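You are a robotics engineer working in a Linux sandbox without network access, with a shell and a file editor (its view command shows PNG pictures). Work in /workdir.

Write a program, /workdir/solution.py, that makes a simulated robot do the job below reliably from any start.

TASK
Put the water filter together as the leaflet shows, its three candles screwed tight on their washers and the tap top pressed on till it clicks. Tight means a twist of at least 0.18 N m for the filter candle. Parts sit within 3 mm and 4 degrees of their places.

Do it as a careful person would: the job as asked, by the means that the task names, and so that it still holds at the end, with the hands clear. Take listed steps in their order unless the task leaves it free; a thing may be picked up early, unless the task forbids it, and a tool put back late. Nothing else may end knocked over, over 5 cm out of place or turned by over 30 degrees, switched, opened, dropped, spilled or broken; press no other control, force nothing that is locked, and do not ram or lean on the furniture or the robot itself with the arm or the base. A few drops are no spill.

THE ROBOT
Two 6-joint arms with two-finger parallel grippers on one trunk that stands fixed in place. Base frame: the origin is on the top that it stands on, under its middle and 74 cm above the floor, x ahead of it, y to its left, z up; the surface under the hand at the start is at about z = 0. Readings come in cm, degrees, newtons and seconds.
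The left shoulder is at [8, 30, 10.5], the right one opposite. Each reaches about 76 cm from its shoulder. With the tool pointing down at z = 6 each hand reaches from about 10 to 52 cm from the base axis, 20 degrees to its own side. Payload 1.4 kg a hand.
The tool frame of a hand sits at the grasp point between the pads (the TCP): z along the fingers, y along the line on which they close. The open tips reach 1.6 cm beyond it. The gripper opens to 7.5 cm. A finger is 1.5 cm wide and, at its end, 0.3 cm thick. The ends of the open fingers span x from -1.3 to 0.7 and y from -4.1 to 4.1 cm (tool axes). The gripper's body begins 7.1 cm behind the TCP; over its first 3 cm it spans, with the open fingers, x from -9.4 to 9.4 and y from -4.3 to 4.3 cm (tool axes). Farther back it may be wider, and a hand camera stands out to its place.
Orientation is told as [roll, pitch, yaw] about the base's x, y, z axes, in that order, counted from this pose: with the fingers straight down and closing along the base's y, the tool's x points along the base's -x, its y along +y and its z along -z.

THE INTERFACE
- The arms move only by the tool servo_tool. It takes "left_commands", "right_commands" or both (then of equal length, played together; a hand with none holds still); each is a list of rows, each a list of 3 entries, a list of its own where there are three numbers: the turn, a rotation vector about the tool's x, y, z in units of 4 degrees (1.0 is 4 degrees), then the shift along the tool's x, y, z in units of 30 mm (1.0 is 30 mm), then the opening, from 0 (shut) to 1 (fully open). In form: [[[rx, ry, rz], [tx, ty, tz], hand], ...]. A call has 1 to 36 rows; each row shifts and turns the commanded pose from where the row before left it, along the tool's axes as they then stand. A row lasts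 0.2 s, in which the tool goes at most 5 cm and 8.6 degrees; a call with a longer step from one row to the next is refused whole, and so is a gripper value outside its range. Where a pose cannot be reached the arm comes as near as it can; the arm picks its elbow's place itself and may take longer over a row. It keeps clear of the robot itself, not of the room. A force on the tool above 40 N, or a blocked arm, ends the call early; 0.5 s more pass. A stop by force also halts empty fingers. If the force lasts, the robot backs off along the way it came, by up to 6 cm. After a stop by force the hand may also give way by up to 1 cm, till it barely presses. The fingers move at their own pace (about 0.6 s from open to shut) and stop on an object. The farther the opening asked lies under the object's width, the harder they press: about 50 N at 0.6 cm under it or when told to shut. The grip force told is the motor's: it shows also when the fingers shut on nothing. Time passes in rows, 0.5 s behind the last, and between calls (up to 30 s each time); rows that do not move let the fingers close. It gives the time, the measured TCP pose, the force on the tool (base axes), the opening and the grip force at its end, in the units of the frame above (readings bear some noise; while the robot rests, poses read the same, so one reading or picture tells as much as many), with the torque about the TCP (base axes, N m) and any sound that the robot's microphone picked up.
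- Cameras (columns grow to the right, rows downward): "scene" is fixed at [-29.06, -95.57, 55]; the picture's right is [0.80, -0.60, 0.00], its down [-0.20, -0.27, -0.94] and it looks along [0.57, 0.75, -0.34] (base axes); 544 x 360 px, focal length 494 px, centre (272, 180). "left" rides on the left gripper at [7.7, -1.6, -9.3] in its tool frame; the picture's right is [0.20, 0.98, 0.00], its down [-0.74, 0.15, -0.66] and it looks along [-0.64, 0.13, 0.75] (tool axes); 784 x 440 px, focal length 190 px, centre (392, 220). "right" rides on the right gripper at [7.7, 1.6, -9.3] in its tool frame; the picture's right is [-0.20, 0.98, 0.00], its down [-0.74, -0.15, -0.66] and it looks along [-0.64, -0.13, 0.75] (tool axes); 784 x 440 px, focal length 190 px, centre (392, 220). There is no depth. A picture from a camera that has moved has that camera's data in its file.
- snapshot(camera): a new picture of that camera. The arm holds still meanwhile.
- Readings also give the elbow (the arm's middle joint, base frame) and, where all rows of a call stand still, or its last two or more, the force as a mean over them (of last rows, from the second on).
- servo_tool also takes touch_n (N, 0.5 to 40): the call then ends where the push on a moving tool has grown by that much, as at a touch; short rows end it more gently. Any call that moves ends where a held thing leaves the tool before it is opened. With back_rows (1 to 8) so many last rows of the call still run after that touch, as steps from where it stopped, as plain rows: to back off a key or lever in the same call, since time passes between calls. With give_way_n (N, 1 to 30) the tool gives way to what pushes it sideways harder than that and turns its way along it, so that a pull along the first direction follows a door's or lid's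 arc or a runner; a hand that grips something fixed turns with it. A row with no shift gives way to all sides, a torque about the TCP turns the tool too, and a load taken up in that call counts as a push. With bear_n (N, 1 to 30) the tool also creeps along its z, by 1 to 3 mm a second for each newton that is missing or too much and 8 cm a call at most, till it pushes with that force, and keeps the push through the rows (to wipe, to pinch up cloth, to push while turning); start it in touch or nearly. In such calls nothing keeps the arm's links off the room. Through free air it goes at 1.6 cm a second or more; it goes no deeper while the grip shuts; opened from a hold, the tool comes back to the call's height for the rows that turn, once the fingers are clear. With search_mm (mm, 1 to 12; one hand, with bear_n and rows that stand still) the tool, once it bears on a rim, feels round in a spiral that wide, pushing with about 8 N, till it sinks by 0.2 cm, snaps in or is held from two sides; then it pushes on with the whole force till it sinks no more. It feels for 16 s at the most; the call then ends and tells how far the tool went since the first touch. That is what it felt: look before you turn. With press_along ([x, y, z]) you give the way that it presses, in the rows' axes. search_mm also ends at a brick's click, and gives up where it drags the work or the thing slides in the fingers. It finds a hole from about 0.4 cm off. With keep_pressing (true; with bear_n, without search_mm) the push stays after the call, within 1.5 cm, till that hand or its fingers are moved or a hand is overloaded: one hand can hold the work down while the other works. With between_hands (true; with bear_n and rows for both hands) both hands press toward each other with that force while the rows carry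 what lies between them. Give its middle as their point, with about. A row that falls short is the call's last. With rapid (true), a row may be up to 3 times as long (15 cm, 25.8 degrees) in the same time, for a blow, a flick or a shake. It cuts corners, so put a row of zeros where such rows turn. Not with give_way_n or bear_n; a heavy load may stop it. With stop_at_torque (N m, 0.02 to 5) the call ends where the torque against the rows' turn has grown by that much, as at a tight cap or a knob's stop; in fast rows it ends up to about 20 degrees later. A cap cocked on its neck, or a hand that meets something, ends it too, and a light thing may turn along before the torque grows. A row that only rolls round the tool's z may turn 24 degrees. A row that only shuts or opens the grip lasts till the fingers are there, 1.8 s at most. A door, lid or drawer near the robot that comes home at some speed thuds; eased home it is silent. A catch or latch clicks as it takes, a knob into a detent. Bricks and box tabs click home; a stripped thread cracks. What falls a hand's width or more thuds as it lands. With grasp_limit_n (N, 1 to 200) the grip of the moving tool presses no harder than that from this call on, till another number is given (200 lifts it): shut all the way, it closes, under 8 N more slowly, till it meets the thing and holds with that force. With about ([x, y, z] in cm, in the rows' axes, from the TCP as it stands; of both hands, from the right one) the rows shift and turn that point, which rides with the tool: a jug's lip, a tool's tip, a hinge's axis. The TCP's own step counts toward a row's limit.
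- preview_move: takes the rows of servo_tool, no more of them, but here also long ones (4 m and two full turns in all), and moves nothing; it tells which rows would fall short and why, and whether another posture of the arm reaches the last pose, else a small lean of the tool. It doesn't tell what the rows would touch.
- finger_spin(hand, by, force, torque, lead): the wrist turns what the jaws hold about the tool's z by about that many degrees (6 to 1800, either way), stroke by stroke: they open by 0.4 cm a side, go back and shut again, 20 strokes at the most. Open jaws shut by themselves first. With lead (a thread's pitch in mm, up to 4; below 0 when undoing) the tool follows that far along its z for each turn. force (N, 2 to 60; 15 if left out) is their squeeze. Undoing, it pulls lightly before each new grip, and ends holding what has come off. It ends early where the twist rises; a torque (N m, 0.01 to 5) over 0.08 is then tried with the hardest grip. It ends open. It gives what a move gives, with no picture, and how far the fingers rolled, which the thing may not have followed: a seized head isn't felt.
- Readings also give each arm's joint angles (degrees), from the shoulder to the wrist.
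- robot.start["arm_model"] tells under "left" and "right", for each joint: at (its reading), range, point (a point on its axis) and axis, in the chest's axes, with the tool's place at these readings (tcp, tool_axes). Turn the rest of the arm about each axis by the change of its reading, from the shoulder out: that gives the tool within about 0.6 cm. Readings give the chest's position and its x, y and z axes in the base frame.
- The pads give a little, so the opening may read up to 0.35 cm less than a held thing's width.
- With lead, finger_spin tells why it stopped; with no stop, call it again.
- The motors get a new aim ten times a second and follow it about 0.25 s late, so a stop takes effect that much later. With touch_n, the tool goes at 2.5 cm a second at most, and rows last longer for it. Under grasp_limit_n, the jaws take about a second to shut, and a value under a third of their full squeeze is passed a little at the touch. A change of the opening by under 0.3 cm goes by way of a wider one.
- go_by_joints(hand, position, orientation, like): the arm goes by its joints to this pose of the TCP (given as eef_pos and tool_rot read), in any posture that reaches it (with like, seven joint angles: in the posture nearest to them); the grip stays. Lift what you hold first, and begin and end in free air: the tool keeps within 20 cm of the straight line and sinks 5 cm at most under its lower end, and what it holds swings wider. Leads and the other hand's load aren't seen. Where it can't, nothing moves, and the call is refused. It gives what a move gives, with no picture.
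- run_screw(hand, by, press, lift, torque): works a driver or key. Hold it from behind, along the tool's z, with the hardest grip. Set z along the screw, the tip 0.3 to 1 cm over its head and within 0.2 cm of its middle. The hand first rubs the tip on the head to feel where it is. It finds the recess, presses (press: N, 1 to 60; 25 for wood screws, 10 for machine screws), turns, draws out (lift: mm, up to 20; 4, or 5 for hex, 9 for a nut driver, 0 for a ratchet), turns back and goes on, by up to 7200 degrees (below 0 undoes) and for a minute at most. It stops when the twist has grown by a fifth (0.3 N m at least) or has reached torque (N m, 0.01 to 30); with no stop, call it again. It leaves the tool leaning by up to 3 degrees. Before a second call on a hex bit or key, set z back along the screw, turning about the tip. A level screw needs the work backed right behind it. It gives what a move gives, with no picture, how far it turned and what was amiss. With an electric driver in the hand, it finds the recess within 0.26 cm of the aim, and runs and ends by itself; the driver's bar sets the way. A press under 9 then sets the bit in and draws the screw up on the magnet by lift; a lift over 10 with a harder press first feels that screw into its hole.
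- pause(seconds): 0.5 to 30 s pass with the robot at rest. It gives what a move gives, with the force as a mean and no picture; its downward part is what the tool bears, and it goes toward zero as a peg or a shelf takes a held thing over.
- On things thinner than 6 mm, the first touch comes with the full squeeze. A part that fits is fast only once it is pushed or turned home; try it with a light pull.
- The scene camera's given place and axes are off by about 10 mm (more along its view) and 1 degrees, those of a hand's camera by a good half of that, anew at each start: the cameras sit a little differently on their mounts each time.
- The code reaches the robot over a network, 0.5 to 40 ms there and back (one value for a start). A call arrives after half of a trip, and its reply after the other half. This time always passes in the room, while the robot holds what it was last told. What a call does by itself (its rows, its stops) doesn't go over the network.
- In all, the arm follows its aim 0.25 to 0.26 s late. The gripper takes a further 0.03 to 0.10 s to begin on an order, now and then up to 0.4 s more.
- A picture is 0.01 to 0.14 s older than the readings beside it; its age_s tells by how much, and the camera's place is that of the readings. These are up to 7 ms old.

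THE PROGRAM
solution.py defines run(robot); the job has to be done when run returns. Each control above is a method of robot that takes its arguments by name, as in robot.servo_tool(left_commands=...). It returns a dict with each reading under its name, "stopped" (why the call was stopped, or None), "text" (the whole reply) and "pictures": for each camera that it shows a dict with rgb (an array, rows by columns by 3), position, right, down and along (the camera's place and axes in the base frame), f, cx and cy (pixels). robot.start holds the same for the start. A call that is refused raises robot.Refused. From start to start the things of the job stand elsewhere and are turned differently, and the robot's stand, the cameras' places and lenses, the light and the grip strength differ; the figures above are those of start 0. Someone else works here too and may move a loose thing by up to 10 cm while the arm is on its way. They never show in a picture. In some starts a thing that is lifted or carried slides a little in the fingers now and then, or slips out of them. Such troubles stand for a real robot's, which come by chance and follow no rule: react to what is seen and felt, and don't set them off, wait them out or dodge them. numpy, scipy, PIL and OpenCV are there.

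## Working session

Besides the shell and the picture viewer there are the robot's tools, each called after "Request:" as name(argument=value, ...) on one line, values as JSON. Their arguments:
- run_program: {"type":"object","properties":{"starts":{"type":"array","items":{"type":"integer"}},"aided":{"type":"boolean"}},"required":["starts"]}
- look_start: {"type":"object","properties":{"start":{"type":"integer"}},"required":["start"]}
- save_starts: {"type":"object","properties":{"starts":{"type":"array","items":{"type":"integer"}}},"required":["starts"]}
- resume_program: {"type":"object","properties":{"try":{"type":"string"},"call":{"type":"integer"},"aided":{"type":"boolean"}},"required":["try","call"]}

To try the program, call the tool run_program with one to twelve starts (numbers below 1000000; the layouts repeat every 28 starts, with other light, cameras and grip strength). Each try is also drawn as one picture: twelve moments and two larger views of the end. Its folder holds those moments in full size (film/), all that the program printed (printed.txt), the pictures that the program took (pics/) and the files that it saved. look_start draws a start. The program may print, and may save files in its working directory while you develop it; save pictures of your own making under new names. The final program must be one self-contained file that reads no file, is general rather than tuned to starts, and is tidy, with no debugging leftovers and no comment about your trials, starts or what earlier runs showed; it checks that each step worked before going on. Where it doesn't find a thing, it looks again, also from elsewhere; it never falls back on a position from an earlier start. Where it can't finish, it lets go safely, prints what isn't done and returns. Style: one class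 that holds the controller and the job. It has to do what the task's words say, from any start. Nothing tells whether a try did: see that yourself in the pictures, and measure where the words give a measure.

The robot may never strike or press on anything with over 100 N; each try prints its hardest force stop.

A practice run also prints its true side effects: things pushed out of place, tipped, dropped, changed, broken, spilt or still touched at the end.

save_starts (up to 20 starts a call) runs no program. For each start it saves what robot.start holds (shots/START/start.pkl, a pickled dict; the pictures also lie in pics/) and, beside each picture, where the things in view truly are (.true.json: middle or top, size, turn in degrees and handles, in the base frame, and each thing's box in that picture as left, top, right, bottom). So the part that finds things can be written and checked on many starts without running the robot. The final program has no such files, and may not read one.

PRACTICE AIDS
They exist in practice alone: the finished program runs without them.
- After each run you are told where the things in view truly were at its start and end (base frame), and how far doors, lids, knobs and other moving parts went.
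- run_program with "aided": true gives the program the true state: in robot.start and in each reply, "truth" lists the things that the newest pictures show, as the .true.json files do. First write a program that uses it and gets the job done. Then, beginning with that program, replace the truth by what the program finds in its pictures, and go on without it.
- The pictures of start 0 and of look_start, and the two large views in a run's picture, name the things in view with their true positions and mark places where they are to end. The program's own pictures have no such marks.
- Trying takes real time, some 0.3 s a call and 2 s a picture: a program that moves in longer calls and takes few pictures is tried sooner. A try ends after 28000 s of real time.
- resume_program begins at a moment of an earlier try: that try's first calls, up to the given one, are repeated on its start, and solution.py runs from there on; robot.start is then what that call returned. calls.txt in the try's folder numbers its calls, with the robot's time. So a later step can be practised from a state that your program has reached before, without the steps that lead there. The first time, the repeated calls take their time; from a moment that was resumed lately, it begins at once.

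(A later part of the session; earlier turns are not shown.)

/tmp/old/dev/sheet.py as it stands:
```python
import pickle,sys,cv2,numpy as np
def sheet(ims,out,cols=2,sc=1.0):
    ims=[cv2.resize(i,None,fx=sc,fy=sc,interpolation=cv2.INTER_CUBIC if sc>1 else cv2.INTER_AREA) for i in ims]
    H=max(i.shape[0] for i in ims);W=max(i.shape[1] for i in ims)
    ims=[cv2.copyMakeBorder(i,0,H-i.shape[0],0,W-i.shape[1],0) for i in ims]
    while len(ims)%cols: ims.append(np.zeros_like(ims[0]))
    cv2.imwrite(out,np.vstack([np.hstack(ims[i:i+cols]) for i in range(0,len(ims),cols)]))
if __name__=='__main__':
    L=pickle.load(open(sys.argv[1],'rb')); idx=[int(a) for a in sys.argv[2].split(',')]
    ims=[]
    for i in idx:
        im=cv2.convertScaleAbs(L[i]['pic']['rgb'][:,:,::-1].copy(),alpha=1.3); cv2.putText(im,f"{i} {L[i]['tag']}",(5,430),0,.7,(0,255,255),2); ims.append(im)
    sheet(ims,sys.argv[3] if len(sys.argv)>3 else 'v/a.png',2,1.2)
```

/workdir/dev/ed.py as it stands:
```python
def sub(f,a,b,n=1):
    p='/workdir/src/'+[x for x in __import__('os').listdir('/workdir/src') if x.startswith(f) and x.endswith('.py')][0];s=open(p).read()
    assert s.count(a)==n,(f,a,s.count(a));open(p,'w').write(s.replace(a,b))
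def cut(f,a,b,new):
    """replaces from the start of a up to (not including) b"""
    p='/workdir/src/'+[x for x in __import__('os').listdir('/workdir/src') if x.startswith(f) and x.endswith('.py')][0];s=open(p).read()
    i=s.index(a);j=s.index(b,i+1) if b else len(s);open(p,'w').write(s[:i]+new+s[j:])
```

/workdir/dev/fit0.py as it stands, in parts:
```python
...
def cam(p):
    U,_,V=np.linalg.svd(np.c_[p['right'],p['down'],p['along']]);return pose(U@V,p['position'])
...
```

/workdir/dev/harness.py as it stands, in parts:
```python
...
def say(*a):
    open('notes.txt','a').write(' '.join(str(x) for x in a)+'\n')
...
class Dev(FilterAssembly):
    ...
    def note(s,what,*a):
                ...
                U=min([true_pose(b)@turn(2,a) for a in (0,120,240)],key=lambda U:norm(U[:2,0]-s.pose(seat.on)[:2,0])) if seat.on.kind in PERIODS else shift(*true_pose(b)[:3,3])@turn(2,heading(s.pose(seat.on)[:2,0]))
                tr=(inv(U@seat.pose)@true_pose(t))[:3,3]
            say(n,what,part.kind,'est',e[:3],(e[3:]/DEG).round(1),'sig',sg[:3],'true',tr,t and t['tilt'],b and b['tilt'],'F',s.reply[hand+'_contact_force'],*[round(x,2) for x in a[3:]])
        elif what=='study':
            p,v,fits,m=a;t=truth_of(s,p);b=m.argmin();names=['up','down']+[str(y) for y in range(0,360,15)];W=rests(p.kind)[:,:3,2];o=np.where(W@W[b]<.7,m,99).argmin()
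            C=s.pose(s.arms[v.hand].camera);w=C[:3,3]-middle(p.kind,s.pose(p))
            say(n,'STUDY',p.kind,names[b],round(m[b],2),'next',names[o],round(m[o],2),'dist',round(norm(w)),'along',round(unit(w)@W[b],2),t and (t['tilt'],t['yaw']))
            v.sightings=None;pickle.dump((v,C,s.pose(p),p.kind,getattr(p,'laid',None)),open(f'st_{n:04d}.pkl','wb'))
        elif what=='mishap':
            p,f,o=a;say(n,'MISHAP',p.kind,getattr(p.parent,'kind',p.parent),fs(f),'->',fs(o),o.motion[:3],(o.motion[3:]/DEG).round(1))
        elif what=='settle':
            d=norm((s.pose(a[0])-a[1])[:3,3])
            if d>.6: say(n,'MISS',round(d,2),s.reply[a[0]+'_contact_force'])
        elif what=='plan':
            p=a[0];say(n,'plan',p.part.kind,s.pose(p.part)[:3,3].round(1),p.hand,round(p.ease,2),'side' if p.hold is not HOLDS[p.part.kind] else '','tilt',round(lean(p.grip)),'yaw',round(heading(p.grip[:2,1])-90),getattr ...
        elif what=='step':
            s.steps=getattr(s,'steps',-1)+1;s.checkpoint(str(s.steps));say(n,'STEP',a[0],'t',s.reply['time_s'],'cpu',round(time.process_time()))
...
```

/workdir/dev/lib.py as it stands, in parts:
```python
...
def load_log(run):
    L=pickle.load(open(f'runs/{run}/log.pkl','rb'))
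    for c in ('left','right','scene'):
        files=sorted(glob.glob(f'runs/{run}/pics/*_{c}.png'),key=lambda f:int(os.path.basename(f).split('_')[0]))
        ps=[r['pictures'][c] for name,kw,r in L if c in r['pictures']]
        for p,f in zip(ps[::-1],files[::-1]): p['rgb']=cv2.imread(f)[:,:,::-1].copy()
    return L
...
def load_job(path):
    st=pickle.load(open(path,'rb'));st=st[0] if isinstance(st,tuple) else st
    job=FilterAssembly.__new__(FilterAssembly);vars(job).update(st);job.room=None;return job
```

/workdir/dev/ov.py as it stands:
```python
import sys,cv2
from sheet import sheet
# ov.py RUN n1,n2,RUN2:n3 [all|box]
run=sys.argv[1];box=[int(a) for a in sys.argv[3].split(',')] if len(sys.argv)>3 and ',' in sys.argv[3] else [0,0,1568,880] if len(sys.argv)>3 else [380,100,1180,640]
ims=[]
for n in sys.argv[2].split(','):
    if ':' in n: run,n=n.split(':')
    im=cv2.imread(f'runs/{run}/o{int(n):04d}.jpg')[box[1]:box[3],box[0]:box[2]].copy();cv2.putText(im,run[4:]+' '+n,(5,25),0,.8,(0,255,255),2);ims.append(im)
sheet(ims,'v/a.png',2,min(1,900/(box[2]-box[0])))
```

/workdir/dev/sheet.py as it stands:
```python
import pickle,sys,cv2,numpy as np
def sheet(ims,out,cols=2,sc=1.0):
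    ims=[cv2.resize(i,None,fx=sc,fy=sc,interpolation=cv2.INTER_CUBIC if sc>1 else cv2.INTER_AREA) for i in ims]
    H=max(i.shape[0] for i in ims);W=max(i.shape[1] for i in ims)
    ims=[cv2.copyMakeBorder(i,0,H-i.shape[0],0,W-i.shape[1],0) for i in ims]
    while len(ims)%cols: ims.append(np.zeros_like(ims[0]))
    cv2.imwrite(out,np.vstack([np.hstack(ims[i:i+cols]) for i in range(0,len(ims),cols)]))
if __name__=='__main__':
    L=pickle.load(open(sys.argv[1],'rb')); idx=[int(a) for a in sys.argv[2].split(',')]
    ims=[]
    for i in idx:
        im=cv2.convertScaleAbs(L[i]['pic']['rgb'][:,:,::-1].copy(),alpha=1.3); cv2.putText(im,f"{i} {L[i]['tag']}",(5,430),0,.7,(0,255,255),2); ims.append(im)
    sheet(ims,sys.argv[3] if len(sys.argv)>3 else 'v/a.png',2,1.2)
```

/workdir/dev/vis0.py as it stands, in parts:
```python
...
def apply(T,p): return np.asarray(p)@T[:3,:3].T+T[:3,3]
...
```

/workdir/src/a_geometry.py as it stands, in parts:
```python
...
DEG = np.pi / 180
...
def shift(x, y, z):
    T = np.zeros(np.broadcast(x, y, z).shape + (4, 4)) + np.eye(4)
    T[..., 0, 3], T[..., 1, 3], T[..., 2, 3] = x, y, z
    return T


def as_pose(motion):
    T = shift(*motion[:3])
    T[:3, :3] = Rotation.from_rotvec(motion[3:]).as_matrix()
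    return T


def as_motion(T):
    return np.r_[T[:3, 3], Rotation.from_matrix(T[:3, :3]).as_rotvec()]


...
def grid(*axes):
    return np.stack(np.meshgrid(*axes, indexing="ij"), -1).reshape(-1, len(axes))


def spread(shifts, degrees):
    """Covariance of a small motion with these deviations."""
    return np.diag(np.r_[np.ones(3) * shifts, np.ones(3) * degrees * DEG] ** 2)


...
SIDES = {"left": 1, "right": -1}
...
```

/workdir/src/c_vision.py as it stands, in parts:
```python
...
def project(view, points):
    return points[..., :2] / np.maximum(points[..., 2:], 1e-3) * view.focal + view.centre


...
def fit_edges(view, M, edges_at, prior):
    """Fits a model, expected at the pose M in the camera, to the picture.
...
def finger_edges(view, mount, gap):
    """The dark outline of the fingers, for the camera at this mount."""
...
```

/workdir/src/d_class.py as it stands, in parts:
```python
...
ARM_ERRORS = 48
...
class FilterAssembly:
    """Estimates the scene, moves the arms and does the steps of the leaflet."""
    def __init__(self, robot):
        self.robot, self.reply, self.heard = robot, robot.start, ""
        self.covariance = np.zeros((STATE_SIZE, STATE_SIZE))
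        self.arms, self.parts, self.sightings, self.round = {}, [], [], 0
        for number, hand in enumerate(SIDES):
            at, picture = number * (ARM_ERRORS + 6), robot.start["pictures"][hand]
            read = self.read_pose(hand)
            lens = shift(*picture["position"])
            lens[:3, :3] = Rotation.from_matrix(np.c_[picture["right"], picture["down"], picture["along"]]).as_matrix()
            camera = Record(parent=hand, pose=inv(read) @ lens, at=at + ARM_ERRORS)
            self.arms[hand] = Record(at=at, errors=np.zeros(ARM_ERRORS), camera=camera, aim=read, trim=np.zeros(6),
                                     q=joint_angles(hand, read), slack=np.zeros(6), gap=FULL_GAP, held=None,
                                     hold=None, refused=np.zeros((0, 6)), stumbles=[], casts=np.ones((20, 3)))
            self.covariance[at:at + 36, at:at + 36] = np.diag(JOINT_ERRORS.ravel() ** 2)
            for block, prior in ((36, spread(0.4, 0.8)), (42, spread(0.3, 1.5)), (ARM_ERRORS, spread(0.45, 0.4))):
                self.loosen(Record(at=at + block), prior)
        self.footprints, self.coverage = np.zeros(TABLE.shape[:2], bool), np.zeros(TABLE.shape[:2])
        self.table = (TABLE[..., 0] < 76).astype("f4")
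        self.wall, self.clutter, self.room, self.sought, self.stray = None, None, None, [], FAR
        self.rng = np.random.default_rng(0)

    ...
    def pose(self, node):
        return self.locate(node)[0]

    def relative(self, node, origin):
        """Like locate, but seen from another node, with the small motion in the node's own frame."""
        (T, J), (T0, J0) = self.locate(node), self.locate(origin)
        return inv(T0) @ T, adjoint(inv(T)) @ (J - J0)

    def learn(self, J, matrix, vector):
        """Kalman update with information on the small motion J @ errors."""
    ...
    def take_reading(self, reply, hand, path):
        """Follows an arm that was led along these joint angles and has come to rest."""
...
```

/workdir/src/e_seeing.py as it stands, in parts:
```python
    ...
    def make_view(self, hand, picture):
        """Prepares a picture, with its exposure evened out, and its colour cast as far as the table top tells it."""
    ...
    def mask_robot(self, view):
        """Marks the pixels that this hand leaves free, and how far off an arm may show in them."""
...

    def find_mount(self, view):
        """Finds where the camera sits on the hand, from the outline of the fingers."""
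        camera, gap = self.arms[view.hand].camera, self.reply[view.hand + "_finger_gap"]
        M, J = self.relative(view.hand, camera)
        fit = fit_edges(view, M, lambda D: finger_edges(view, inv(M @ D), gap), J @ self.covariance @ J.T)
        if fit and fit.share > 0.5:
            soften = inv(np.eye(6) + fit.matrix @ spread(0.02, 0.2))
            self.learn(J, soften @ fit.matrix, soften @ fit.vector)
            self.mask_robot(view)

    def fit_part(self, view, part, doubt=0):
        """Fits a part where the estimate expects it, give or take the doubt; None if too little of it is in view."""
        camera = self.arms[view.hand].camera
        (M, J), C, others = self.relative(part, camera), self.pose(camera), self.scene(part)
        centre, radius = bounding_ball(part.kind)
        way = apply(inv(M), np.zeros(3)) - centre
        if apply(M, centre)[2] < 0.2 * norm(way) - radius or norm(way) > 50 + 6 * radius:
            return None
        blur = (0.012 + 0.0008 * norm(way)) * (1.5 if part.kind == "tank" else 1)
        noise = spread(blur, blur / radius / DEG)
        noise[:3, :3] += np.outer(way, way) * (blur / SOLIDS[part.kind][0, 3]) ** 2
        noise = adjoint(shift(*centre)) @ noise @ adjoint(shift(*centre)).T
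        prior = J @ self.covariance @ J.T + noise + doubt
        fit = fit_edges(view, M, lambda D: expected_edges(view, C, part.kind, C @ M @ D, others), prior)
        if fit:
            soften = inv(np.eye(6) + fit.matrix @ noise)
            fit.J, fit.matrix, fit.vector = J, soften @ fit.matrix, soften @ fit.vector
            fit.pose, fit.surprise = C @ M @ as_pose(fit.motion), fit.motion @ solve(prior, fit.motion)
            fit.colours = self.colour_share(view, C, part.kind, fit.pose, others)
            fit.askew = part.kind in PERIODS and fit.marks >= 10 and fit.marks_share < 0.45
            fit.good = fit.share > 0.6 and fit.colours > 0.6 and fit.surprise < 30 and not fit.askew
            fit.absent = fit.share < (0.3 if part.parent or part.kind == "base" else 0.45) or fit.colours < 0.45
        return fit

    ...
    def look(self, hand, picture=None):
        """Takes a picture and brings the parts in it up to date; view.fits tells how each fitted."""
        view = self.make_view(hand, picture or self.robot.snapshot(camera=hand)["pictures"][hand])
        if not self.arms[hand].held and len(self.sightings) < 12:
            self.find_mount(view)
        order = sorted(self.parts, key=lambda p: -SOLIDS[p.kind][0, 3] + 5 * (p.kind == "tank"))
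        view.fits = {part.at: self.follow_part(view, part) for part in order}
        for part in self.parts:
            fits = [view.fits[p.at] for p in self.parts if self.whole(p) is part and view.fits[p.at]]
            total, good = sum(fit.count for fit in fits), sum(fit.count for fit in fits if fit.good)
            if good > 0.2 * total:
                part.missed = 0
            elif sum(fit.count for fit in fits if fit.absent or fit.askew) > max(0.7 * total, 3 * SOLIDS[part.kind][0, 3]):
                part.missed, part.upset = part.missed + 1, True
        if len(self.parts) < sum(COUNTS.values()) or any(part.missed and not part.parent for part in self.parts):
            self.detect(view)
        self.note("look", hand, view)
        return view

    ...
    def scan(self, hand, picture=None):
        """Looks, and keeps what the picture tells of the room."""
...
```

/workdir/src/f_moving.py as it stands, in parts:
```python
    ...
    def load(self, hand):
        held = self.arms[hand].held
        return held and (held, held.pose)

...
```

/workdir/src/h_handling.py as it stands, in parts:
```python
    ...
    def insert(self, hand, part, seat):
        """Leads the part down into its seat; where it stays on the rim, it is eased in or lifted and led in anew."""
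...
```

```bash
cd /workdir && grep -vE "^checkpoint" runs/029_start75/notes.txt | sed -n 9,75p | cut -c1-210
```

```text
15 look left 
17 look right 
17 STEP seal t 41.0 cpu 7
17 plan seal [17.6 28.1 -0. ] left 0.98  tilt 10 yaw 40 
20 look left candle n105 sh0.97 col0.95 sur2 ok; candle n60 sh0.83 col0.90 sur2 ok; seal n19 sh1.00 col0.93 sur1 ok
22 look left candle n86 sh0.92 col0.96 sur3 ok; candle n72 sh0.83 col0.89 sur0 ok; seal n21 sh1.00 col0.96 sur1 ok
24 shut 0.0 37.9 [0.7, 0.7, 0.6] tip 1.37 [([18.6, 28.0, 1.3], 0)]
24 SETBACK the fingers missed the seal ['place', 'fetch', 'pick']
27 look left deck n10 sh0.00 col0.00 sur0 BAD; candle n103 sh0.95 col0.94 sur1 ok; candle n50 sh0.83 col0.94 sur1 ok; seal n18 sh1.00 col0.94 sur0 ok
29 look left candle n114 sh0.89 col0.93 sur3 ok; candle n12 sh1.00 col0.00 sur1 BAD; seal n25 sh1.00 col0.95 sur1 ok
29 STUDY seal down 0.09 next up 0.09 dist 16 along -0.98 (0, -104.0)
31 look left candle n95 sh0.85 col0.92 sur0 ok; seal n24 sh1.00 col0.87 sur0 ok
31 STUDY seal down 0.2 next up 0.2 dist 20 along -0.99 (0, -104.0)
33 look left candle n112 sh0.91 col0.93 sur1 ok; seal n27 sh1.00 col0.96 sur0 ok
33 STUDY seal down 0.29 next up 0.3 dist 16 along -0.98 (0, -104.0)
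35 look left deck n31 sh0.65 col0.74 sur0 m10:0.17 BAD; candle n86 sh0.93 col0.91 sur0 ok; seal n18 sh1.00 col0.92 sur1 ok
35 STUDY seal up 0.41 next down 0.42 dist 20 along 0.96 (0, -104.0)
37 look left candle n112 sh0.88 col0.92 sur3 ok; seal n25 sh1.00 col0.97 sur0 ok
37 STUDY seal down 0.48 next up 0.48 dist 16 along -0.99 (0, -104.0)
39 look left candle n89 sh0.91 col0.91 sur0 ok; candle n16 sh1.00 col0.50 sur0 BAD; seal n20 sh1.00 col0.91 sur0 ok
39 STUDY seal down 0.58 next up 0.59 dist 20 along -0.99 (0, -104.0)
39 plan seal [17.6 28.2  2.5] left 1.28 side tilt 32 yaw -40 None
41 look left candle n106 sh0.75 col0.89 sur1 ok; candle n74 sh0.84 col0.91 sur0 ok; seal n27 sh1.00 col0.91 sur0 ok
43 look left candle n135 sh0.76 col0.91 sur1 ok; candle n50 sh0.82 col0.89 sur0 ok; seal n32 sh1.00 col0.90 sur0 ok
48 shut 1.14 53.0 [0.0, 0.3, -0.2] tip -2.99 [([18.3, 28.3, 1.3], 0)]
50 look left candle n111 sh0.80 col0.89 sur1 ok; candle n76 sh0.83 col0.88 sur1 ok
51 TIPPED {'name': 'tap seal', 'centre': [26.9, 36.2, 5.3], 'size': [1.3, 1.3, 2.5], 'yaw': -83.0, 'tilt': 62, 'foot_top_z': [3.9, 6.7]}
52 look left candle n36 sh0.74 col0.96 sur2 ok; washer n14 sh0.92 col0.85 sur0 ok
53 lower seal est [ 0.15  0.04 -0.06] [0.5 0.2 0.2] sig [0.32 0.31 0.28] true None 61 None F [-1.1, 0.5, 2.9] -0.3 0.0
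54 TIPPED {'name': 'tap seal', 'centre': [26.5, 36.2, 1.2], 'size': [1.3, 1.3, 2.5], 'yaw': -84.0, 'tilt': 61, 'foot_top_z': [-0.2, 2.6]}
57 look left candle n45 sh0.59 col0.97 sur1 BAD; washer n8 sh1.00 col0.77 sur0 ok; seal n27 sh1.00 col0.98 sur5 ok
59 look left candle n31 sh0.92 col0.91 sur2 ok; washer n24 sh1.00 col0.87 sur0 ok; seal n19 sh1.00 col1.00 sur7 ok
59 STUDY seal 60 0.18 next 210 0.18 dist 16 along 0.18 (90, -51.0)
62 look left washer n26 sh1.00 col0.89 sur0 ok; seal n14 sh1.00 col0.98 sur1 ok
62 STUDY seal 210 0.34 next 45 0.43 dist 16 along 0.03 (90, -51.0)
65 look left candle n21 sh0.55 col0.88 sur1 BAD; washer n44 sh1.00 col0.91 sur1 ok; seal n23 sh1.00 col1.00 sur1 ok
65 STUDY seal 225 0.54 next 45 0.63 dist 16 along -0.11 (90, -51.0)
67 look left cap n10 sh1.00 col0.28 sur1 BAD; candle n30 sh1.00 col0.95 sur1 ok; washer n23 sh1.00 col0.84 sur1 ok; seal n19 sh1.00 col1.00 sur2 ok
67 STUDY seal 210 0.69 next 30 0.77 dist 16 along 0.07 (90, -51.0)
70 look left washer n26 sh1.00 col0.89 sur0 ok; seal n26 sh1.00 col0.96 sur1 ok; candle n36 sh0.38 col0.93 sur0 BAD
70 STUDY seal 210 0.83 next 30 0.98 dist 16 along 0.03 (90, -51.0)
73 look left cap n9 sh0.71 col0.33 sur4 BAD; candle n33 sh1.00 col0.93 sur1 ok; washer n23 sh1.00 col0.84 sur0 ok; seal n26 sh1.00 col0.99 sur1 ok
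73 STUDY seal 225 1.07 next 30 1.18 dist 16 along -0.09 (90, -51.0)
73 plan seal [26.6 36.9  0.6] left 0.72  tilt 48 yaw -190 
76 look left candle n72 sh0.86 col1.00 sur2 ok; washer n12 sh1.00 col0.80 sur1 ok; tank n22 sh0.48 col0.82 sur4 BAD; seal n24 sh1.00 col0.98 sur2 ok
78 look left deck n58 sh0.54 col0.80 sur1 BAD; candle n72 sh0.74 col0.98 sur1 ok; seal n24 sh0.92 col0.97 sur3 ok; candle n69 sh0.86 col0.94 sur1 ok
81 shut 0.0 40.5 [0.1, -0.5, -0.3] tip -0.92 [([26.2, 36.0, 0.7], 90)]
81 SETBACK the fingers missed the seal ['place', 'fetch', 'pick']
84 look left candle n122 sh0.72 col0.98 sur5 ok; seal n21 sh0.95 col0.97 sur0 ok
86 look left washer n26 sh1.00 col0.89 sur0 ok; seal n22 sh1.00 col0.99 sur1 ok; candle n12 sh0.00 col0.50 sur0 BAD
86 STUDY seal 210 0.13 next 45 0.18 dist 16 along 0.03 (90, -51.0)
89 look left candle n51 sh0.93 col0.91 sur0 ok; washer n46 sh1.00 col0.92 sur1 ok; seal n19 sh1.00 col1.00 sur1 ok
89 STUDY seal 210 0.32 next 60 0.37 dist 16 along 0.07 (90, -51.0)
91 look left seal n22 sh1.00 col0.97 sur1 ok
91 STUDY seal 210 0.47 next 30 0.58 dist 16 along 0.16 (90, -51.0)
93 look left candle n12 sh0.96 col0.71 sur1 ok; washer n25 sh1.00 col0.88 sur1 ok; seal n26 sh1.00 col0.99 sur1 ok
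93 STUDY seal 210 0.64 next 30 0.8 dist 16 along -0.02 (90, -51.0)
95 look left base n89 sh0.60 col0.88 sur1 m10:0.18 BAD; candle n48 sh0.98 col0.95 sur0 ok; washer n23 sh1.00 col0.83 sur0 ok; seal n26 sh1.00 col1.00 sur1 ok
95 STUDY seal 210 0.82 next 30 0.96 dist 16 along 0.07 (90, -51.0)
98 look left washer n53 sh1.00 col0.91 sur1 ok; seal n22 sh1.00 col0.97 sur1 ok; candle n14 sh0.55 col0.53 sur1 BAD
98 STUDY seal 225 0.91 next 45 1.15 dist 16 along 0.18 (90, -51.0)
98 plan seal [26.6 36.9  0.6] left 1.77 side tilt 86 yaw -180 None
100 look left candle n58 sh0.86 col0.89 sur2 ok; seal n20 sh1.00 col0.98 sur1 ok
102 look left candle n40 sh0.55 col1.00 sur1 BAD; seal n25 sh1.00 col0.98 sur0 ok; candle n103 sh0.84 col0.98 sur1 ok
107 shut 0.0 41.3 [-0.1, -0.4, 4.0] tip -0.63 [([26.0, 36.2, 0.7], 93)]
107 SETBACK the fingers missed the seal ['place', 'fetch', 'pick']
108 TIPPED {'name': 'tap seal', 'centre': [25.8, 36.6, 0.6], 'size': [1.3, 1.3, 2.5], 'yaw': -52.0, 'tilt': 90, 'foot_top_z': [-0.1, 1.4]}
```

```bash
cd /workdir && grep -E "shut|plan" runs/029_start75/notes.txt | cut -c1-150; sed -n 15,30p runs/029_start75/calls.txt | cut -c1-150; python3 dev/ov.py 029_start75 22,27,78,102,43,50 480,150,1080,600; python3 - <<'E'
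import sys;sys.path.insert(0,'dev')
from lib import *
for r in ('029_start75','029_start70','029_start73','029_start74','029_start76','029_start77'):
  L=pickle.load(open(f'runs/{r}/log.pkl','rb'));j0=FilterAssembly(Record(start=L[0][2]))
  for ck in ('ck_0','ck_end'):
    j=load_job(f'runs/{r}/{ck}.pkl')
    print(r,ck,*[(h,(j.arms[h].camera.pose[:3,3]-j0.arms[h].camera.pose[:3,3]).round(2),(as_motion(inv(j0.arms[h].camera.pose)@j.arms[h].camera.pose)[3:]/DEG).round(1),np.sqrt(np.diag(j.covariance))[j.arms[h].camera.at:][:3].round(2)) for h in SIDES])
E
```

```text
17 plan seal [17.6 28.1 -0. ] left 0.98  tilt 10 yaw 40 
24 shut 0.0 37.9 [0.7, 0.7, 0.6] tip 1.37 [([18.6, 28.0, 1.3], 0)]
39 plan seal [17.6 28.2  2.5] left 1.28 side tilt 32 yaw -40 None
48 shut 1.14 53.0 [0.0, 0.3, -0.2] tip -2.99 [([18.3, 28.3, 1.3], 0)]
73 plan seal [26.6 36.9  0.6] left 0.72  tilt 48 yaw -190 
81 shut 0.0 40.5 [0.1, -0.5, -0.3] tip -0.92 [([26.2, 36.0, 0.7], 90)]
98 plan seal [26.6 36.9  0.6] left 1.77 side tilt 86 yaw -180 None
107 shut 0.0 41.3 [-0.1, -0.4, 4.0] tip -0.63 [([26.0, 36.2, 0.7], 93)]
127 plan seal [26.1 37.5  0.6] left 1.73 side tilt 90 yaw -180 None
134 shut 0.02 40.8 [0.2, -0.1, 0.7] tip -0.77 [([26.9, 35.2, 0.7], 90)]
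154 plan seal [27.2 36.1  0.6] left 0.85  tilt 48 yaw -180 
162 shut 0.03 40.7 [0.4, -0.1, 0.3] tip -0.89 [([26.9, 35.2, 0.7], 90)]
182 plan seal [27.3 36.   0.6] left 0.86  tilt 48 yaw -180 
189 shut 0.02 40.4 [-0.7, -0.7, 0.0] tip -0.87 [([26.9, 35.2, 0.7], 90)]
208 plan seal [27.3 36.   0.6] left 1.84 side tilt 82 yaw -180 None
215 shut 0.04 40.5 [-0.6, 0.1, -0.5] tip -0.76 [([28.1, 33.5, 0.7], 90)]
233 plan seal [28.5 34.4  0.6] left 1.89 side tilt 78 yaw -180 None
240 shut 1.13 53.4 [0.1, -0.1, 3.7] tip -1.11 [([27.9, 33.9, 0.6], 90)]
261 plan seal [28.3 34.7  0.6] left 1.89 side tilt 78 yaw -180 None
268 shut 0.0 40.8 [0.3, 0.4, 2.5] tip -0.57 [([27.9, 34.3, 0.6], 90)]
287 plan seal [27.8 35.7  0.6] left 0.77  tilt 48 yaw -180 
293 shut 0.01 40.5 [-0.2, -1.2, 0.5] tip -0.76 [([27.5, 34.7, 0.6], 90)]
15 38.7 s snapshot
16 41.0 s servo_tool
17 41.0 s snapshot
18 48.2 s servo_tool
19 54.3 s servo_tool
20 54.3 s snapshot
21 55.7 s servo_tool
22 55.7 s snapshot
23 56.7 s servo_tool
24 57.6 s servo_tool
25 58.6 s servo_tool
26 59.9 s servo_tool
27 59.9 s snapshot
28 61.9 s servo_tool
29 61.9 s snapshot
30 64.0 s servo_tool
029_start75 ck_0 ('left', array([-0.02,  0.83, -0.23]), array([-0.3, -0.3,  0.3]), array([0.07, 0.05, 0.04])) ('right', array([ 0.96, -0.2 , -0.64]), array([0.5, 0.6, 0.3]), array([0.05, 0.03, 0.02]))
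029_start75 ck_end ('left', array([-0.03,  0.83, -0.2 ]), array([-0.3, -0.4,  0.2]), array([0.07, 0.05, 0.04])) ('right', array([ 0.96, -0.2 , -0.64]), array([0.5, 0.6, 0.3]), array([0.05, 0.03, 0.02]))
029_start70 ck_0 ('left', array([ 0.07,  0.12, -0.68]), array([ 0.5, -0.5, -0. ]), array([0.05, 0.03, 0.02])) ('right', array([-0.25,  0.16,  0.37]), array([ 0.3, -0.1, -0. ]), array([0.04, 0.03, 0.01]))
029_start70 ck_end ('left', array([-0.01,  0.14, -0.64]), array([ 0.8, -0.5,  0. ]), array([0.01, 0.01, 0.01])) ('right', array([-0.29,  0.15,  0.39]), array([ 0.4, -0.1, -0.1]), array([0.02, 0.01, 0.01]))
029_start73 ck_0 ('left', array([-0.26,  0.27, -0.69]), array([0.2, 0.4, 0.7]), array([0.05, 0.03, 0.01])) ('right', array([-0.78, -0.31, -0.14]), array([ 0.3, -0.1, -0.1]), array([0.04, 0.03, 0.01]))
029_start73 ck_end ('left', array([-0.34,  0.27, -0.63]), array([0.3, 0.5, 0.7]), array([0.01, 0.01, 0.  ])) ('right', array([-0.79, -0.33, -0.13]), array([ 0.4, -0. , -0.1]), array([0.03, 0.02, 0.01]))
029_start74 ck_0 ('left', array([-0.43,  0.19,  0.75]), array([0.4, 0. , 0.3]), array([0.04, 0.02, 0.01])) ('right', array([-0.23, -0.18,  0.12]), array([ 0.1, -0.6,  0.1]), array([0.04, 0.03, 0.01]))
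029_start74 ck_end ('left', array([-0.48,  0.18,  0.76]), array([0.6, 0.1, 0.3]), array([0.01, 0.01, 0.01])) ('right', array([-0.26, -0.12,  0.13]), array([ 0.1, -0.9,  0.2]), array([0.03, 0.02, 0.01]))
029_start76 ck_0 ('left', array([ 0.22, -0.11, -0.56]), array([0.9, 0.1, 0.4]), array([0.05, 0.03, 0.01])) ('right', array([ 0.05, -0.31,  0.01]), array([0.5, 0.3, 0.5]), array([0.05, 0.03, 0.01]))
029_start76 ck_end ('left', array([ 0.12, -0.09, -0.54]), array([1.2, 0.1, 0.4]), array([0.01, 0.01, 0.01])) ('right', array([ 0.01, -0.33,  0.02]), array([0.7, 0.3, 0.5]), array([0.02, 0.02, 0.01]))
029_start77 ck_0 ('left', array([0.88, 0.19, 0.78]), array([ 0.6, -0.5,  0.3]), array([0.05, 0.03, 0.02])) ('right', array([0.05, 0.1 , 0.57]), array([ 0.6,  0.6, -0.2]), array([0.05, 0.03, 0.01]))
029_start77 ck_end ('left', array([0.82, 0.22, 0.79]), array([ 0.8, -0.5,  0.4]), array([0.01, 0.01, 0.01])) ('right', array([0.01, 0.13, 0.57]), array([ 0.7,  0.4, -0.2]), array([0.03, 0.02, 0.01]))
```

View /workdir/v/a.png

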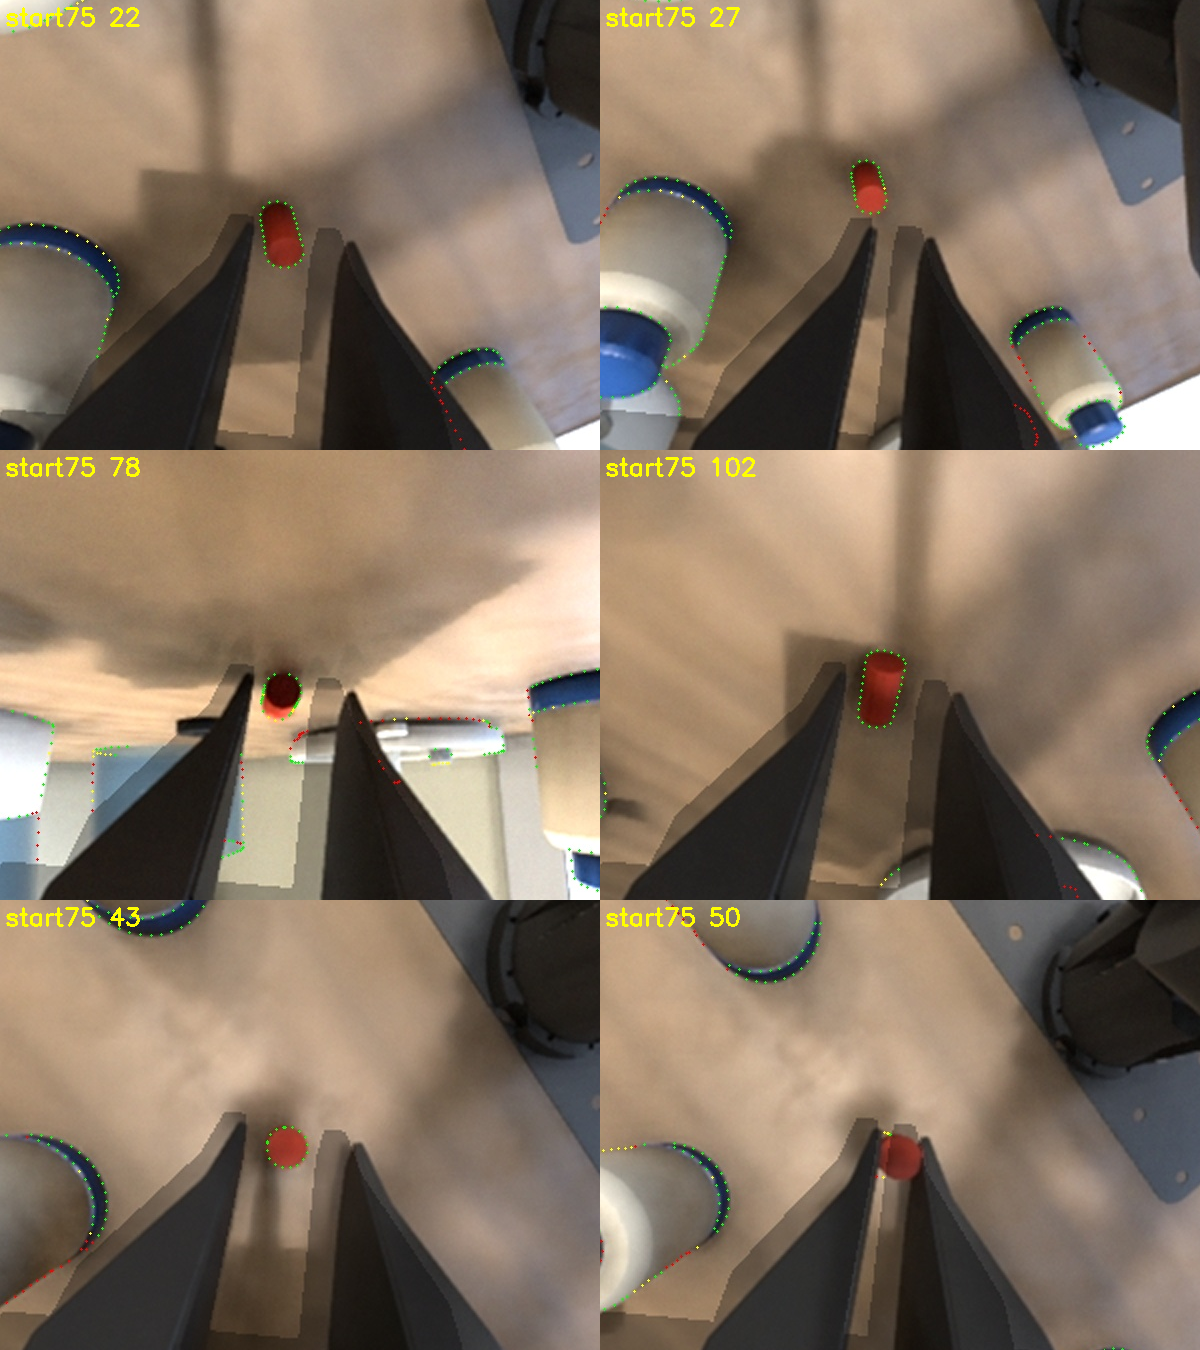

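```bash
cd /workdir && ls shots | tr '\n' ' '; ls shots/0 shots/0/*; cat > dev/mnt.py <<'E'
from lib import *
L=load_log(sys.argv[1]);ims=[]
class J(FilterAssembly):
    def find_mount(s,view):
        camera, gap = s.arms[view.hand].camera, s.reply[view.hand + "_finger_gap"]
        M, Jm = s.relative(view.hand, camera)
        fit = fit_edges(view, M, lambda D: finger_edges(view, inv(M @ D), gap), Jm @ s.covariance @ Jm.T)
        super().find_mount(view)
        if view.hand=='left':
            print(gap,fit.count,round(fit.share,2),round(fit.misfit,2),fit.motion[:3],fit.motion[3:]/DEG)
            e=finger_edges(view,camera.pose,gap);u=project(view,apply(inv(camera.pose),e.points));im=cv2.resize(cv2.convertScaleAbs(view.rgb[:,:,::-1],alpha=1.5),None,fx=2,fy=2)
            for a in u: cv2.circle(im,tuple(int(b) for b in ((a+.5)*2-.5).round()),1,(0,255,0),-1)
            ims.append(im[330:650,380:1230])
job=J(Record(start=L[0][2]))
for h in SIDES: job.scan(h,L[0][2]['pictures'][h])
for n,(name,kw,r) in enumerate(L[:18]):
    if name=='servo_tool': job.take_reading(r,'left' if 'left_commands' in kw else 'right',[])
    if name=='snapshot': job.scan(kw['camera'],r['pictures'][kw['camera']])
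sheet(ims[:4],'v/a.png',2,1)
E
python3 dev/mnt.py 029_start75
```

```text
0 1 10 11 12 13 14 15 16 17 18 19 2 20 21 22 23 24 25 26 27 3 4 5 6 7 8 9 shots/0/start.pkl

shots/0:
pics
start.pkl

shots/0/pics:
000_left.json
000_left.png
000_left.true.json
000_right.json
000_right.png
000_right.true.json
000_scene.json
000_scene.png
000_scene.true.json
7.51 137 0.61 1.2 [ 0.06 -0.75  0.3 ] [ 0.12  0.15 -0.08]
7.51 137 0.62 1.17 [-0.   -0.01 -0.01] [ 0.03  0.01 -0.16]
7.51 138 0.66 1.13 [ 0.01 -0.   -0.  ] [-0.04  0.08 -0.09]
7.51 137 0.51 1.41 [ 0.01 -0.01 -0.01] [-0.03  0.05 -0.07]
7.51 138 0.66 1.13 [0. 0. 0.] [-0.06  0.05 -0.08]
```

View /workdir/v/a.png

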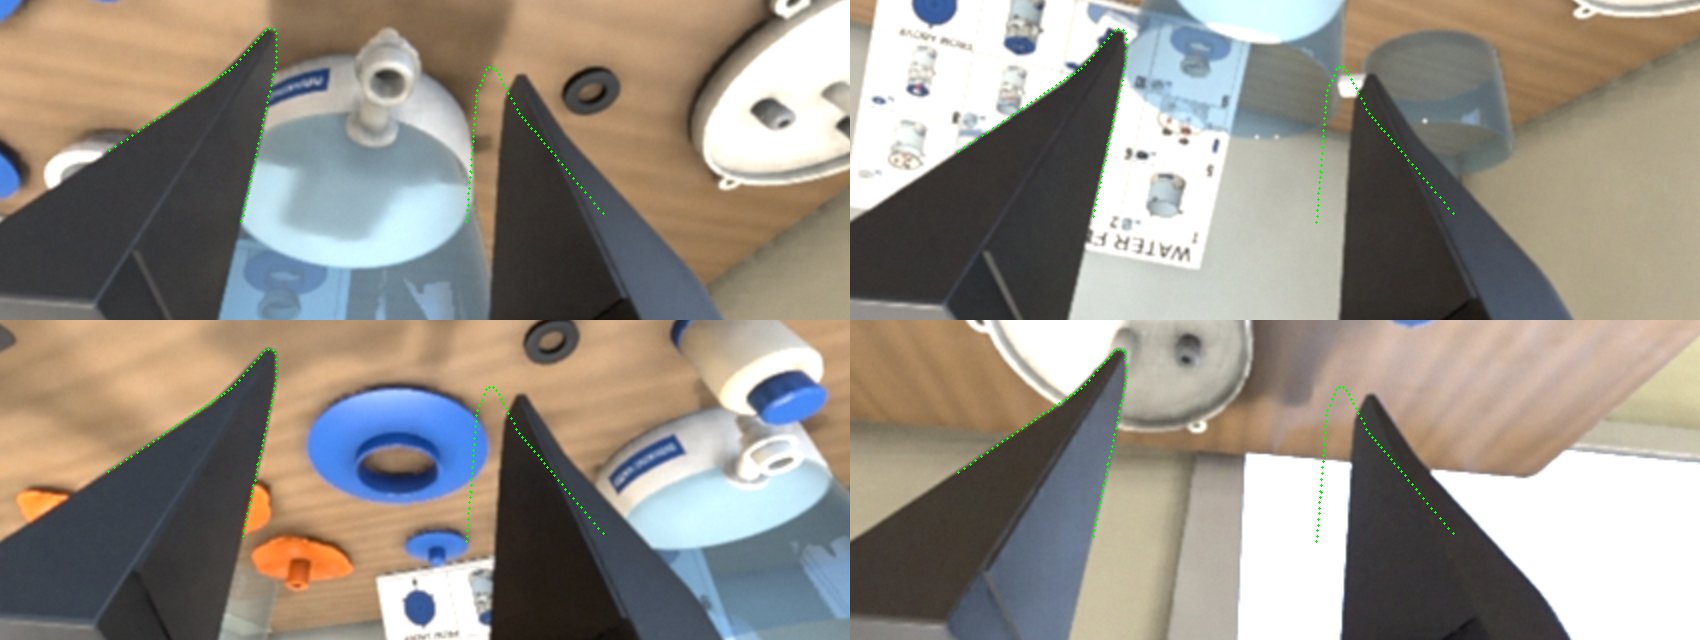

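Request:
save_starts(starts=[75,501,502,503,504,505,506,507,508,509,510,511,512,513,514,515,516,517,518,519])

```text
shots/75: start.pkl, pics/000_scene.true.json, pics/000_right.true.json, pics/000_left.true.json
shots/501: start.pkl, pics/000_scene.true.json, pics/000_right.true.json, pics/000_left.true.json
shots/502: start.pkl, pics/000_scene.true.json, pics/000_right.true.json, pics/000_left.true.json
shots/503: start.pkl, pics/000_scene.true.json, pics/000_right.true.json, pics/000_left.true.json
shots/504: start.pkl, pics/000_scene.true.json, pics/000_right.true.json, pics/000_left.true.json
shots/505: start.pkl, pics/000_scene.true.json, pics/000_right.true.json, pics/000_left.true.json
shots/506: start.pkl, pics/000_scene.true.json, pics/000_right.true.json, pics/000_left.true.json
shots/507: start.pkl, pics/000_scene.true.json, pics/000_right.true.json, pics/000_left.true.json
shots/508: start.pkl, pics/000_scene.true.json, pics/000_right.true.json, pics/000_left.true.json
shots/509: start.pkl, pics/000_scene.true.json, pics/000_right.true.json, pics/000_left.true.json
shots/510: start.pkl, pics/000_scene.true.json, pics/000_right.true.json, pics/000_left.true.json
shots/511: start.pkl, pics/000_scene.true.json, pics/000_right.true.json, pics/000_left.true.json
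shots/512: start.pkl, pics/000_scene.true.json, pics/000_right.true.json, pics/000_left.true.json
shots/513: start.pkl, pics/000_scene.true.json, pics/000_right.true.json, pics/000_left.true.json
shots/514: start.pkl, pics/000_scene.true.json, pics/000_right.true.json, pics/000_left.true.json
shots/515: start.pkl, pics/000_scene.true.json, pics/000_right.true.json, pics/000_left.true.json
shots/516: start.pkl, pics/000_scene.true.json, pics/000_right.true.json, pics/000_left.true.json
shots/517: start.pkl, pics/000_scene.true.json, pics/000_right.true.json, pics/000_left.true.json
shots/518: start.pkl, pics/000_scene.true.json, pics/000_right.true.json, pics/000_left.true.json
shots/519: start.pkl, pics/000_scene.true.json, pics/000_right.true.json, pics/000_left.true.json
```

Request:
save_starts(starts=[520,521,522,523,524,525,526,527,528,529,530,531,532,533,534,535,536,537,538,539])

```text
shots/520: start.pkl, pics/000_scene.true.json, pics/000_right.true.json, pics/000_left.true.json
shots/521: start.pkl, pics/000_scene.true.json, pics/000_right.true.json, pics/000_left.true.json
shots/522: start.pkl, pics/000_scene.true.json, pics/000_right.true.json, pics/000_left.true.json
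shots/523: start.pkl, pics/000_scene.true.json, pics/000_right.true.json, pics/000_left.true.json
shots/524: start.pkl, pics/000_scene.true.json, pics/000_right.true.json, pics/000_left.true.json
shots/525: start.pkl, pics/000_scene.true.json, pics/000_right.true.json, pics/000_left.true.json
shots/526: start.pkl, pics/000_scene.true.json, pics/000_right.true.json, pics/000_left.true.json
shots/527: start.pkl, pics/000_scene.true.json, pics/000_right.true.json, pics/000_left.true.json
shots/528: start.pkl, pics/000_scene.true.json, pics/000_right.true.json, pics/000_left.true.json
shots/529: start.pkl, pics/000_scene.true.json, pics/000_right.true.json, pics/000_left.true.json
shots/530: start.pkl, pics/000_scene.true.json, pics/000_right.true.json, pics/000_left.true.json
shots/531: start.pkl, pics/000_scene.true.json, pics/000_right.true.json, pics/000_left.true.json
shots/532: start.pkl, pics/000_scene.true.json, pics/000_right.true.json, pics/000_left.true.json
shots/533: start.pkl, pics/000_scene.true.json, pics/000_right.true.json, pics/000_left.true.json
shots/534: start.pkl, pics/000_scene.true.json, pics/000_right.true.json, pics/000_left.true.json
shots/535: start.pkl, pics/000_scene.true.json, pics/000_right.true.json, pics/000_left.true.json
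shots/536: start.pkl, pics/000_scene.true.json, pics/000_right.true.json, pics/000_left.true.json
shots/537: start.pkl, pics/000_scene.true.json, pics/000_right.true.json, pics/000_left.true.json
shots/538: start.pkl, pics/000_scene.true.json, pics/000_right.true.json, pics/000_left.true.json
shots/539: start.pkl, pics/000_scene.true.json, pics/000_right.true.json, pics/000_left.true.json
```

Request:
save_starts(starts=[540,541,542,543,544,545,546,547,548,549,550,551,552,553,554,555,556,557,558,559])

```text
shots/540: start.pkl, pics/000_scene.true.json, pics/000_right.true.json, pics/000_left.true.json
shots/541: start.pkl, pics/000_scene.true.json, pics/000_right.true.json, pics/000_left.true.json
shots/542: start.pkl, pics/000_scene.true.json, pics/000_right.true.json, pics/000_left.true.json
shots/543: start.pkl, pics/000_scene.true.json, pics/000_right.true.json, pics/000_left.true.json
shots/544: start.pkl, pics/000_scene.true.json, pics/000_right.true.json, pics/000_left.true.json
shots/545: start.pkl, pics/000_scene.true.json, pics/000_right.true.json, pics/000_left.true.json
shots/546: start.pkl, pics/000_scene.true.json, pics/000_right.true.json, pics/000_left.true.json
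shots/547: start.pkl, pics/000_scene.true.json, pics/000_right.true.json, pics/000_left.true.json
shots/548: start.pkl, pics/000_scene.true.json, pics/000_right.true.json, pics/000_left.true.json
shots/549: start.pkl, pics/000_scene.true.json, pics/000_right.true.json, pics/000_left.true.json
shots/550: start.pkl, pics/000_scene.true.json, pics/000_right.true.json, pics/000_left.true.json
shots/551: start.pkl, pics/000_scene.true.json, pics/000_right.true.json, pics/000_left.true.json
shots/552: start.pkl, pics/000_scene.true.json, pics/000_right.true.json, pics/000_left.true.json
shots/553: start.pkl, pics/000_scene.true.json, pics/000_right.true.json, pics/000_left.true.json
shots/554: start.pkl, pics/000_scene.true.json, pics/000_right.true.json, pics/000_left.true.json
shots/555: start.pkl, pics/000_scene.true.json, pics/000_right.true.json, pics/000_left.true.json
shots/556: start.pkl, pics/000_scene.true.json, pics/000_right.true.json, pics/000_left.true.json
shots/557: start.pkl, pics/000_scene.true.json, pics/000_right.true.json, pics/000_left.true.json
shots/558: start.pkl, pics/000_scene.true.json, pics/000_right.true.json, pics/000_left.true.json
shots/559: start.pkl, pics/000_scene.true.json, pics/000_right.true.json, pics/000_left.true.json
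```

```bash
cd /workdir/dev && cat > _e.py <<'E'
from ed import *
cut('e_','    def find_mount(','    def fit_part','''    def find_mount(self, view):
        """Finds where the camera sits on the hand, from the outline of the fingers; at first, from many guesses."""
        camera, gap = self.arms[view.hand].camera, self.reply[view.hand + "_finger_gap"]
        M, J = self.relative(view.hand, camera)

        def fit_from(guess):
            start = M @ shift(*guess)
            return fit_edges(view, start, lambda D: finger_edges(view, inv(start @ D), gap), J @ self.covariance @ J.T)
        guesses = grid(*[[0] if camera.found else [-1, 0, 1]] * 3)
        fit, guess = min(zip(map(fit_from, guesses), guesses), key=lambda tried: tried[0].misfit if tried[0] else 9)
        self.note("mount", view.hand, fit, guess)
        if fit and fit.share > 0.8:
            soften, camera.found = inv(np.eye(6) + fit.matrix @ spread(0.02, 0.2)), True
            self.learn(J, soften @ fit.matrix, soften @ (fit.vector + fit.matrix[:, :3] @ guess))
            self.mask_robot(view)

''')
sub('d_','pose=inv(read) @ lens, at=at + ARM_ERRORS)','pose=inv(read) @ lens, at=at + ARM_ERRORS, found=False)')
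sub('d_','(ARM_ERRORS, spread(0.45, 0.4))','(ARM_ERRORS, spread(0.5, 0.45))')
sub('e_','''        if not self.arms[hand].held and len(self.sightings) < 12:
''','''        if not self.arms[hand].held and (len(self.sightings) < 12 or not self.arms[hand].camera.found):
''')
E
python3 _e.py; cd ..; python3 - <<'E'
s=open('dev/harness.py').read()
s=s.replace("        elif what=='mishap':","        elif what=='mount':\n            if a[1] is None or a[1].share<.9: say(n,'MOUNT',a[0],a[1] and (round(a[1].share,2),round(a[1].misfit,2)),a[2])\n        elif what=='mishap':")
open('dev/harness.py','w').write(s)
E
cat > dev/mnt2.py <<'E'
from lib import *
for s in sys.argv[1:]:
    st=pickle.load(open(f'shots/{s}/start.pkl','rb'));job=FilterAssembly(Record(start=st))
    for h in SIDES:
        got=[];job.note=lambda w,*a: got.append(a);cam=job.arms[h].camera;p0=cam.pose.copy()
        v=job.make_view(h,st['pictures'][h]);t=time.time();job.find_mount(v);t=time.time()-t;found=cam.found;cam.found=True;job.find_mount(v)
        d=cam.pose[:3,3]-p0[:3,3];f,g=got[0][1],got[1][1]
        print(s,h,int(found),round(f.share,2),round(f.misfit,2),round(g.share,2),round(g.misfit,2),*d.round(2),round(norm(d),2),round(norm(g.motion[:3]),2),round(t,1),flush=True)
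E
ls shots | sort -n > /tmp/all.txt; (OMP_NUM_THREADS=1 python3 dev/mnt2.py $(awk 'NR%2' /tmp/all.txt) > /tmp/d1.txt 2>&1 &  OMP_NUM_THREADS=1 python3 dev/mnt2.py $(awk 'NR%2==0' /tmp/all.txt) > /tmp/d2.txt 2>&1; wait); cat /tmp/d1.txt /tmp/d2.txt > /tmp/m.txt; wc -l /tmp/m.txt; echo lowest share; sort -k4 -n /tmp/m.txt | head -12; echo largest offset; sort -k11 -n -r /tmp/m.txt | head -8; echo second step; sort -k12 -n -r /tmp/m.txt | head -3
```

```text
176 /tmp/m.txt
lowest share
517 left 0 0.77 0.83 0.77 0.84 0.0 0.0 0.0 0.0 0.68 0.7
537 right 0 0.77 0.85 0.77 0.85 0.0 0.0 0.0 0.0 0.6 0.6
503 right 0 0.78 0.82 0.78 0.83 0.0 0.0 0.0 0.0 0.81 0.7
20 right 0 0.79 0.81 0.79 0.82 0.0 0.0 0.0 0.0 0.49 0.7
541 right 0 0.79 0.82 0.78 0.85 0.0 0.0 0.0 0.0 0.92 0.6
548 left 0 0.79 0.85 0.78 0.86 0.0 0.0 0.0 0.0 0.63 0.6
510 right 1 0.81 0.79 0.81 0.79 -0.03 -0.15 0.14 0.2 0.0 0.7
15 right 1 0.82 0.7 0.82 0.7 -0.25 -0.33 0.26 0.49 0.01 0.7
513 left 1 0.82 0.77 0.81 0.78 0.31 0.13 -0.46 0.57 0.01 0.7
519 right 1 0.82 0.76 0.81 0.76 -0.13 0.32 0.64 0.73 0.01 0.7
520 left 1 0.82 0.66 0.81 0.7 -0.38 0.37 0.91 1.06 0.0 0.7
528 right 1 0.82 0.73 0.8 0.78 -0.55 -0.45 0.6 0.93 0.0 0.6
largest offset
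545 left 1 0.91 0.54 0.9 0.54 -1.77 0.58 1.05 2.14 0.01 0.6
506 right 1 0.92 0.5 0.92 0.5 -1.2 -0.77 1.02 1.76 0.01 0.7
514 left 1 0.86 0.62 0.86 0.62 1.27 0.66 -0.78 1.64 0.01 0.7
75 left 1 0.92 0.49 0.92 0.49 -1.04 0.38 1.19 1.62 0.01 0.6
539 right 1 0.86 0.61 0.87 0.61 -0.76 0.35 1.37 1.6 0.01 0.6
508 left 1 0.95 0.39 0.94 0.4 -1.4 0.3 0.61 1.56 0.01 0.7
541 left 1 0.83 0.76 0.83 0.76 -0.26 0.66 1.27 1.45 0.01 0.6
550 right 1 0.98 0.26 0.98 0.26 1.28 0.32 -0.51 1.42 0.0 0.6
second step
541 right 0 0.79 0.82 0.78 0.85 0.0 0.0 0.0 0.0 0.92 0.6
503 right 0 0.78 0.82 0.78 0.83 0.0 0.0 0.0 0.0 0.81 0.7
517 left 0 0.77 0.83 0.77 0.84 0.0 0.0 0.0 0.0 0.68 0.7
```

```bash
cd /workdir && python3 - <<'E'
import sys;sys.path.insert(0,'dev')
from lib import *
rows=[l.split() for l in open('/tmp/m.txt')]
job=FilterAssembly(Record(start=pickle.load(open('shots/0/start.pkl','rb'))))
d=np.array([job.arms[r[1]].camera.pose[:3,:3].T@np.array(r[7:10],float) for r in rows if r[2]=='1'])
print(d.mean(0),d.std(0),abs(d).max(0))
ims=[]
for s,h in (('517','left'),('537','right'),('503','right'),('541','right'),('548','left'),('545','left')):
    st=pickle.load(open(f'shots/{s}/start.pkl','rb'));job=FilterAssembly(Record(start=st));got=[];job.note=lambda w,*a: got.append(a);cam=job.arms[h].camera;p0=cam.pose.copy()
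    v=job.make_view(h,st['pictures'][h]);job.find_mount(v);_,f,g=got[0];P=inv(inv(p0)@shift(*g)@as_pose(f.motion))
    e=finger_edges(v,P,st[h+'_finger_gap']);u=project(v,apply(inv(P),e.points));im=cv2.resize(cv2.convertScaleAbs(v.rgb[:,:,::-1],alpha=1.5),None,fx=2,fy=2)
    for a in u: cv2.circle(im,tuple(int(b) for b in ((a+.5)*2-.5).round()),1,(0,255,0),-1)
    ims.append(im[320:620,400:1170])
sheet(ims,'v/a.png',2,1)
E
```

```text
[ 0.02 -0.14  0.18] [0.32 0.31 0.62] [0.91 0.89 2.01]
```

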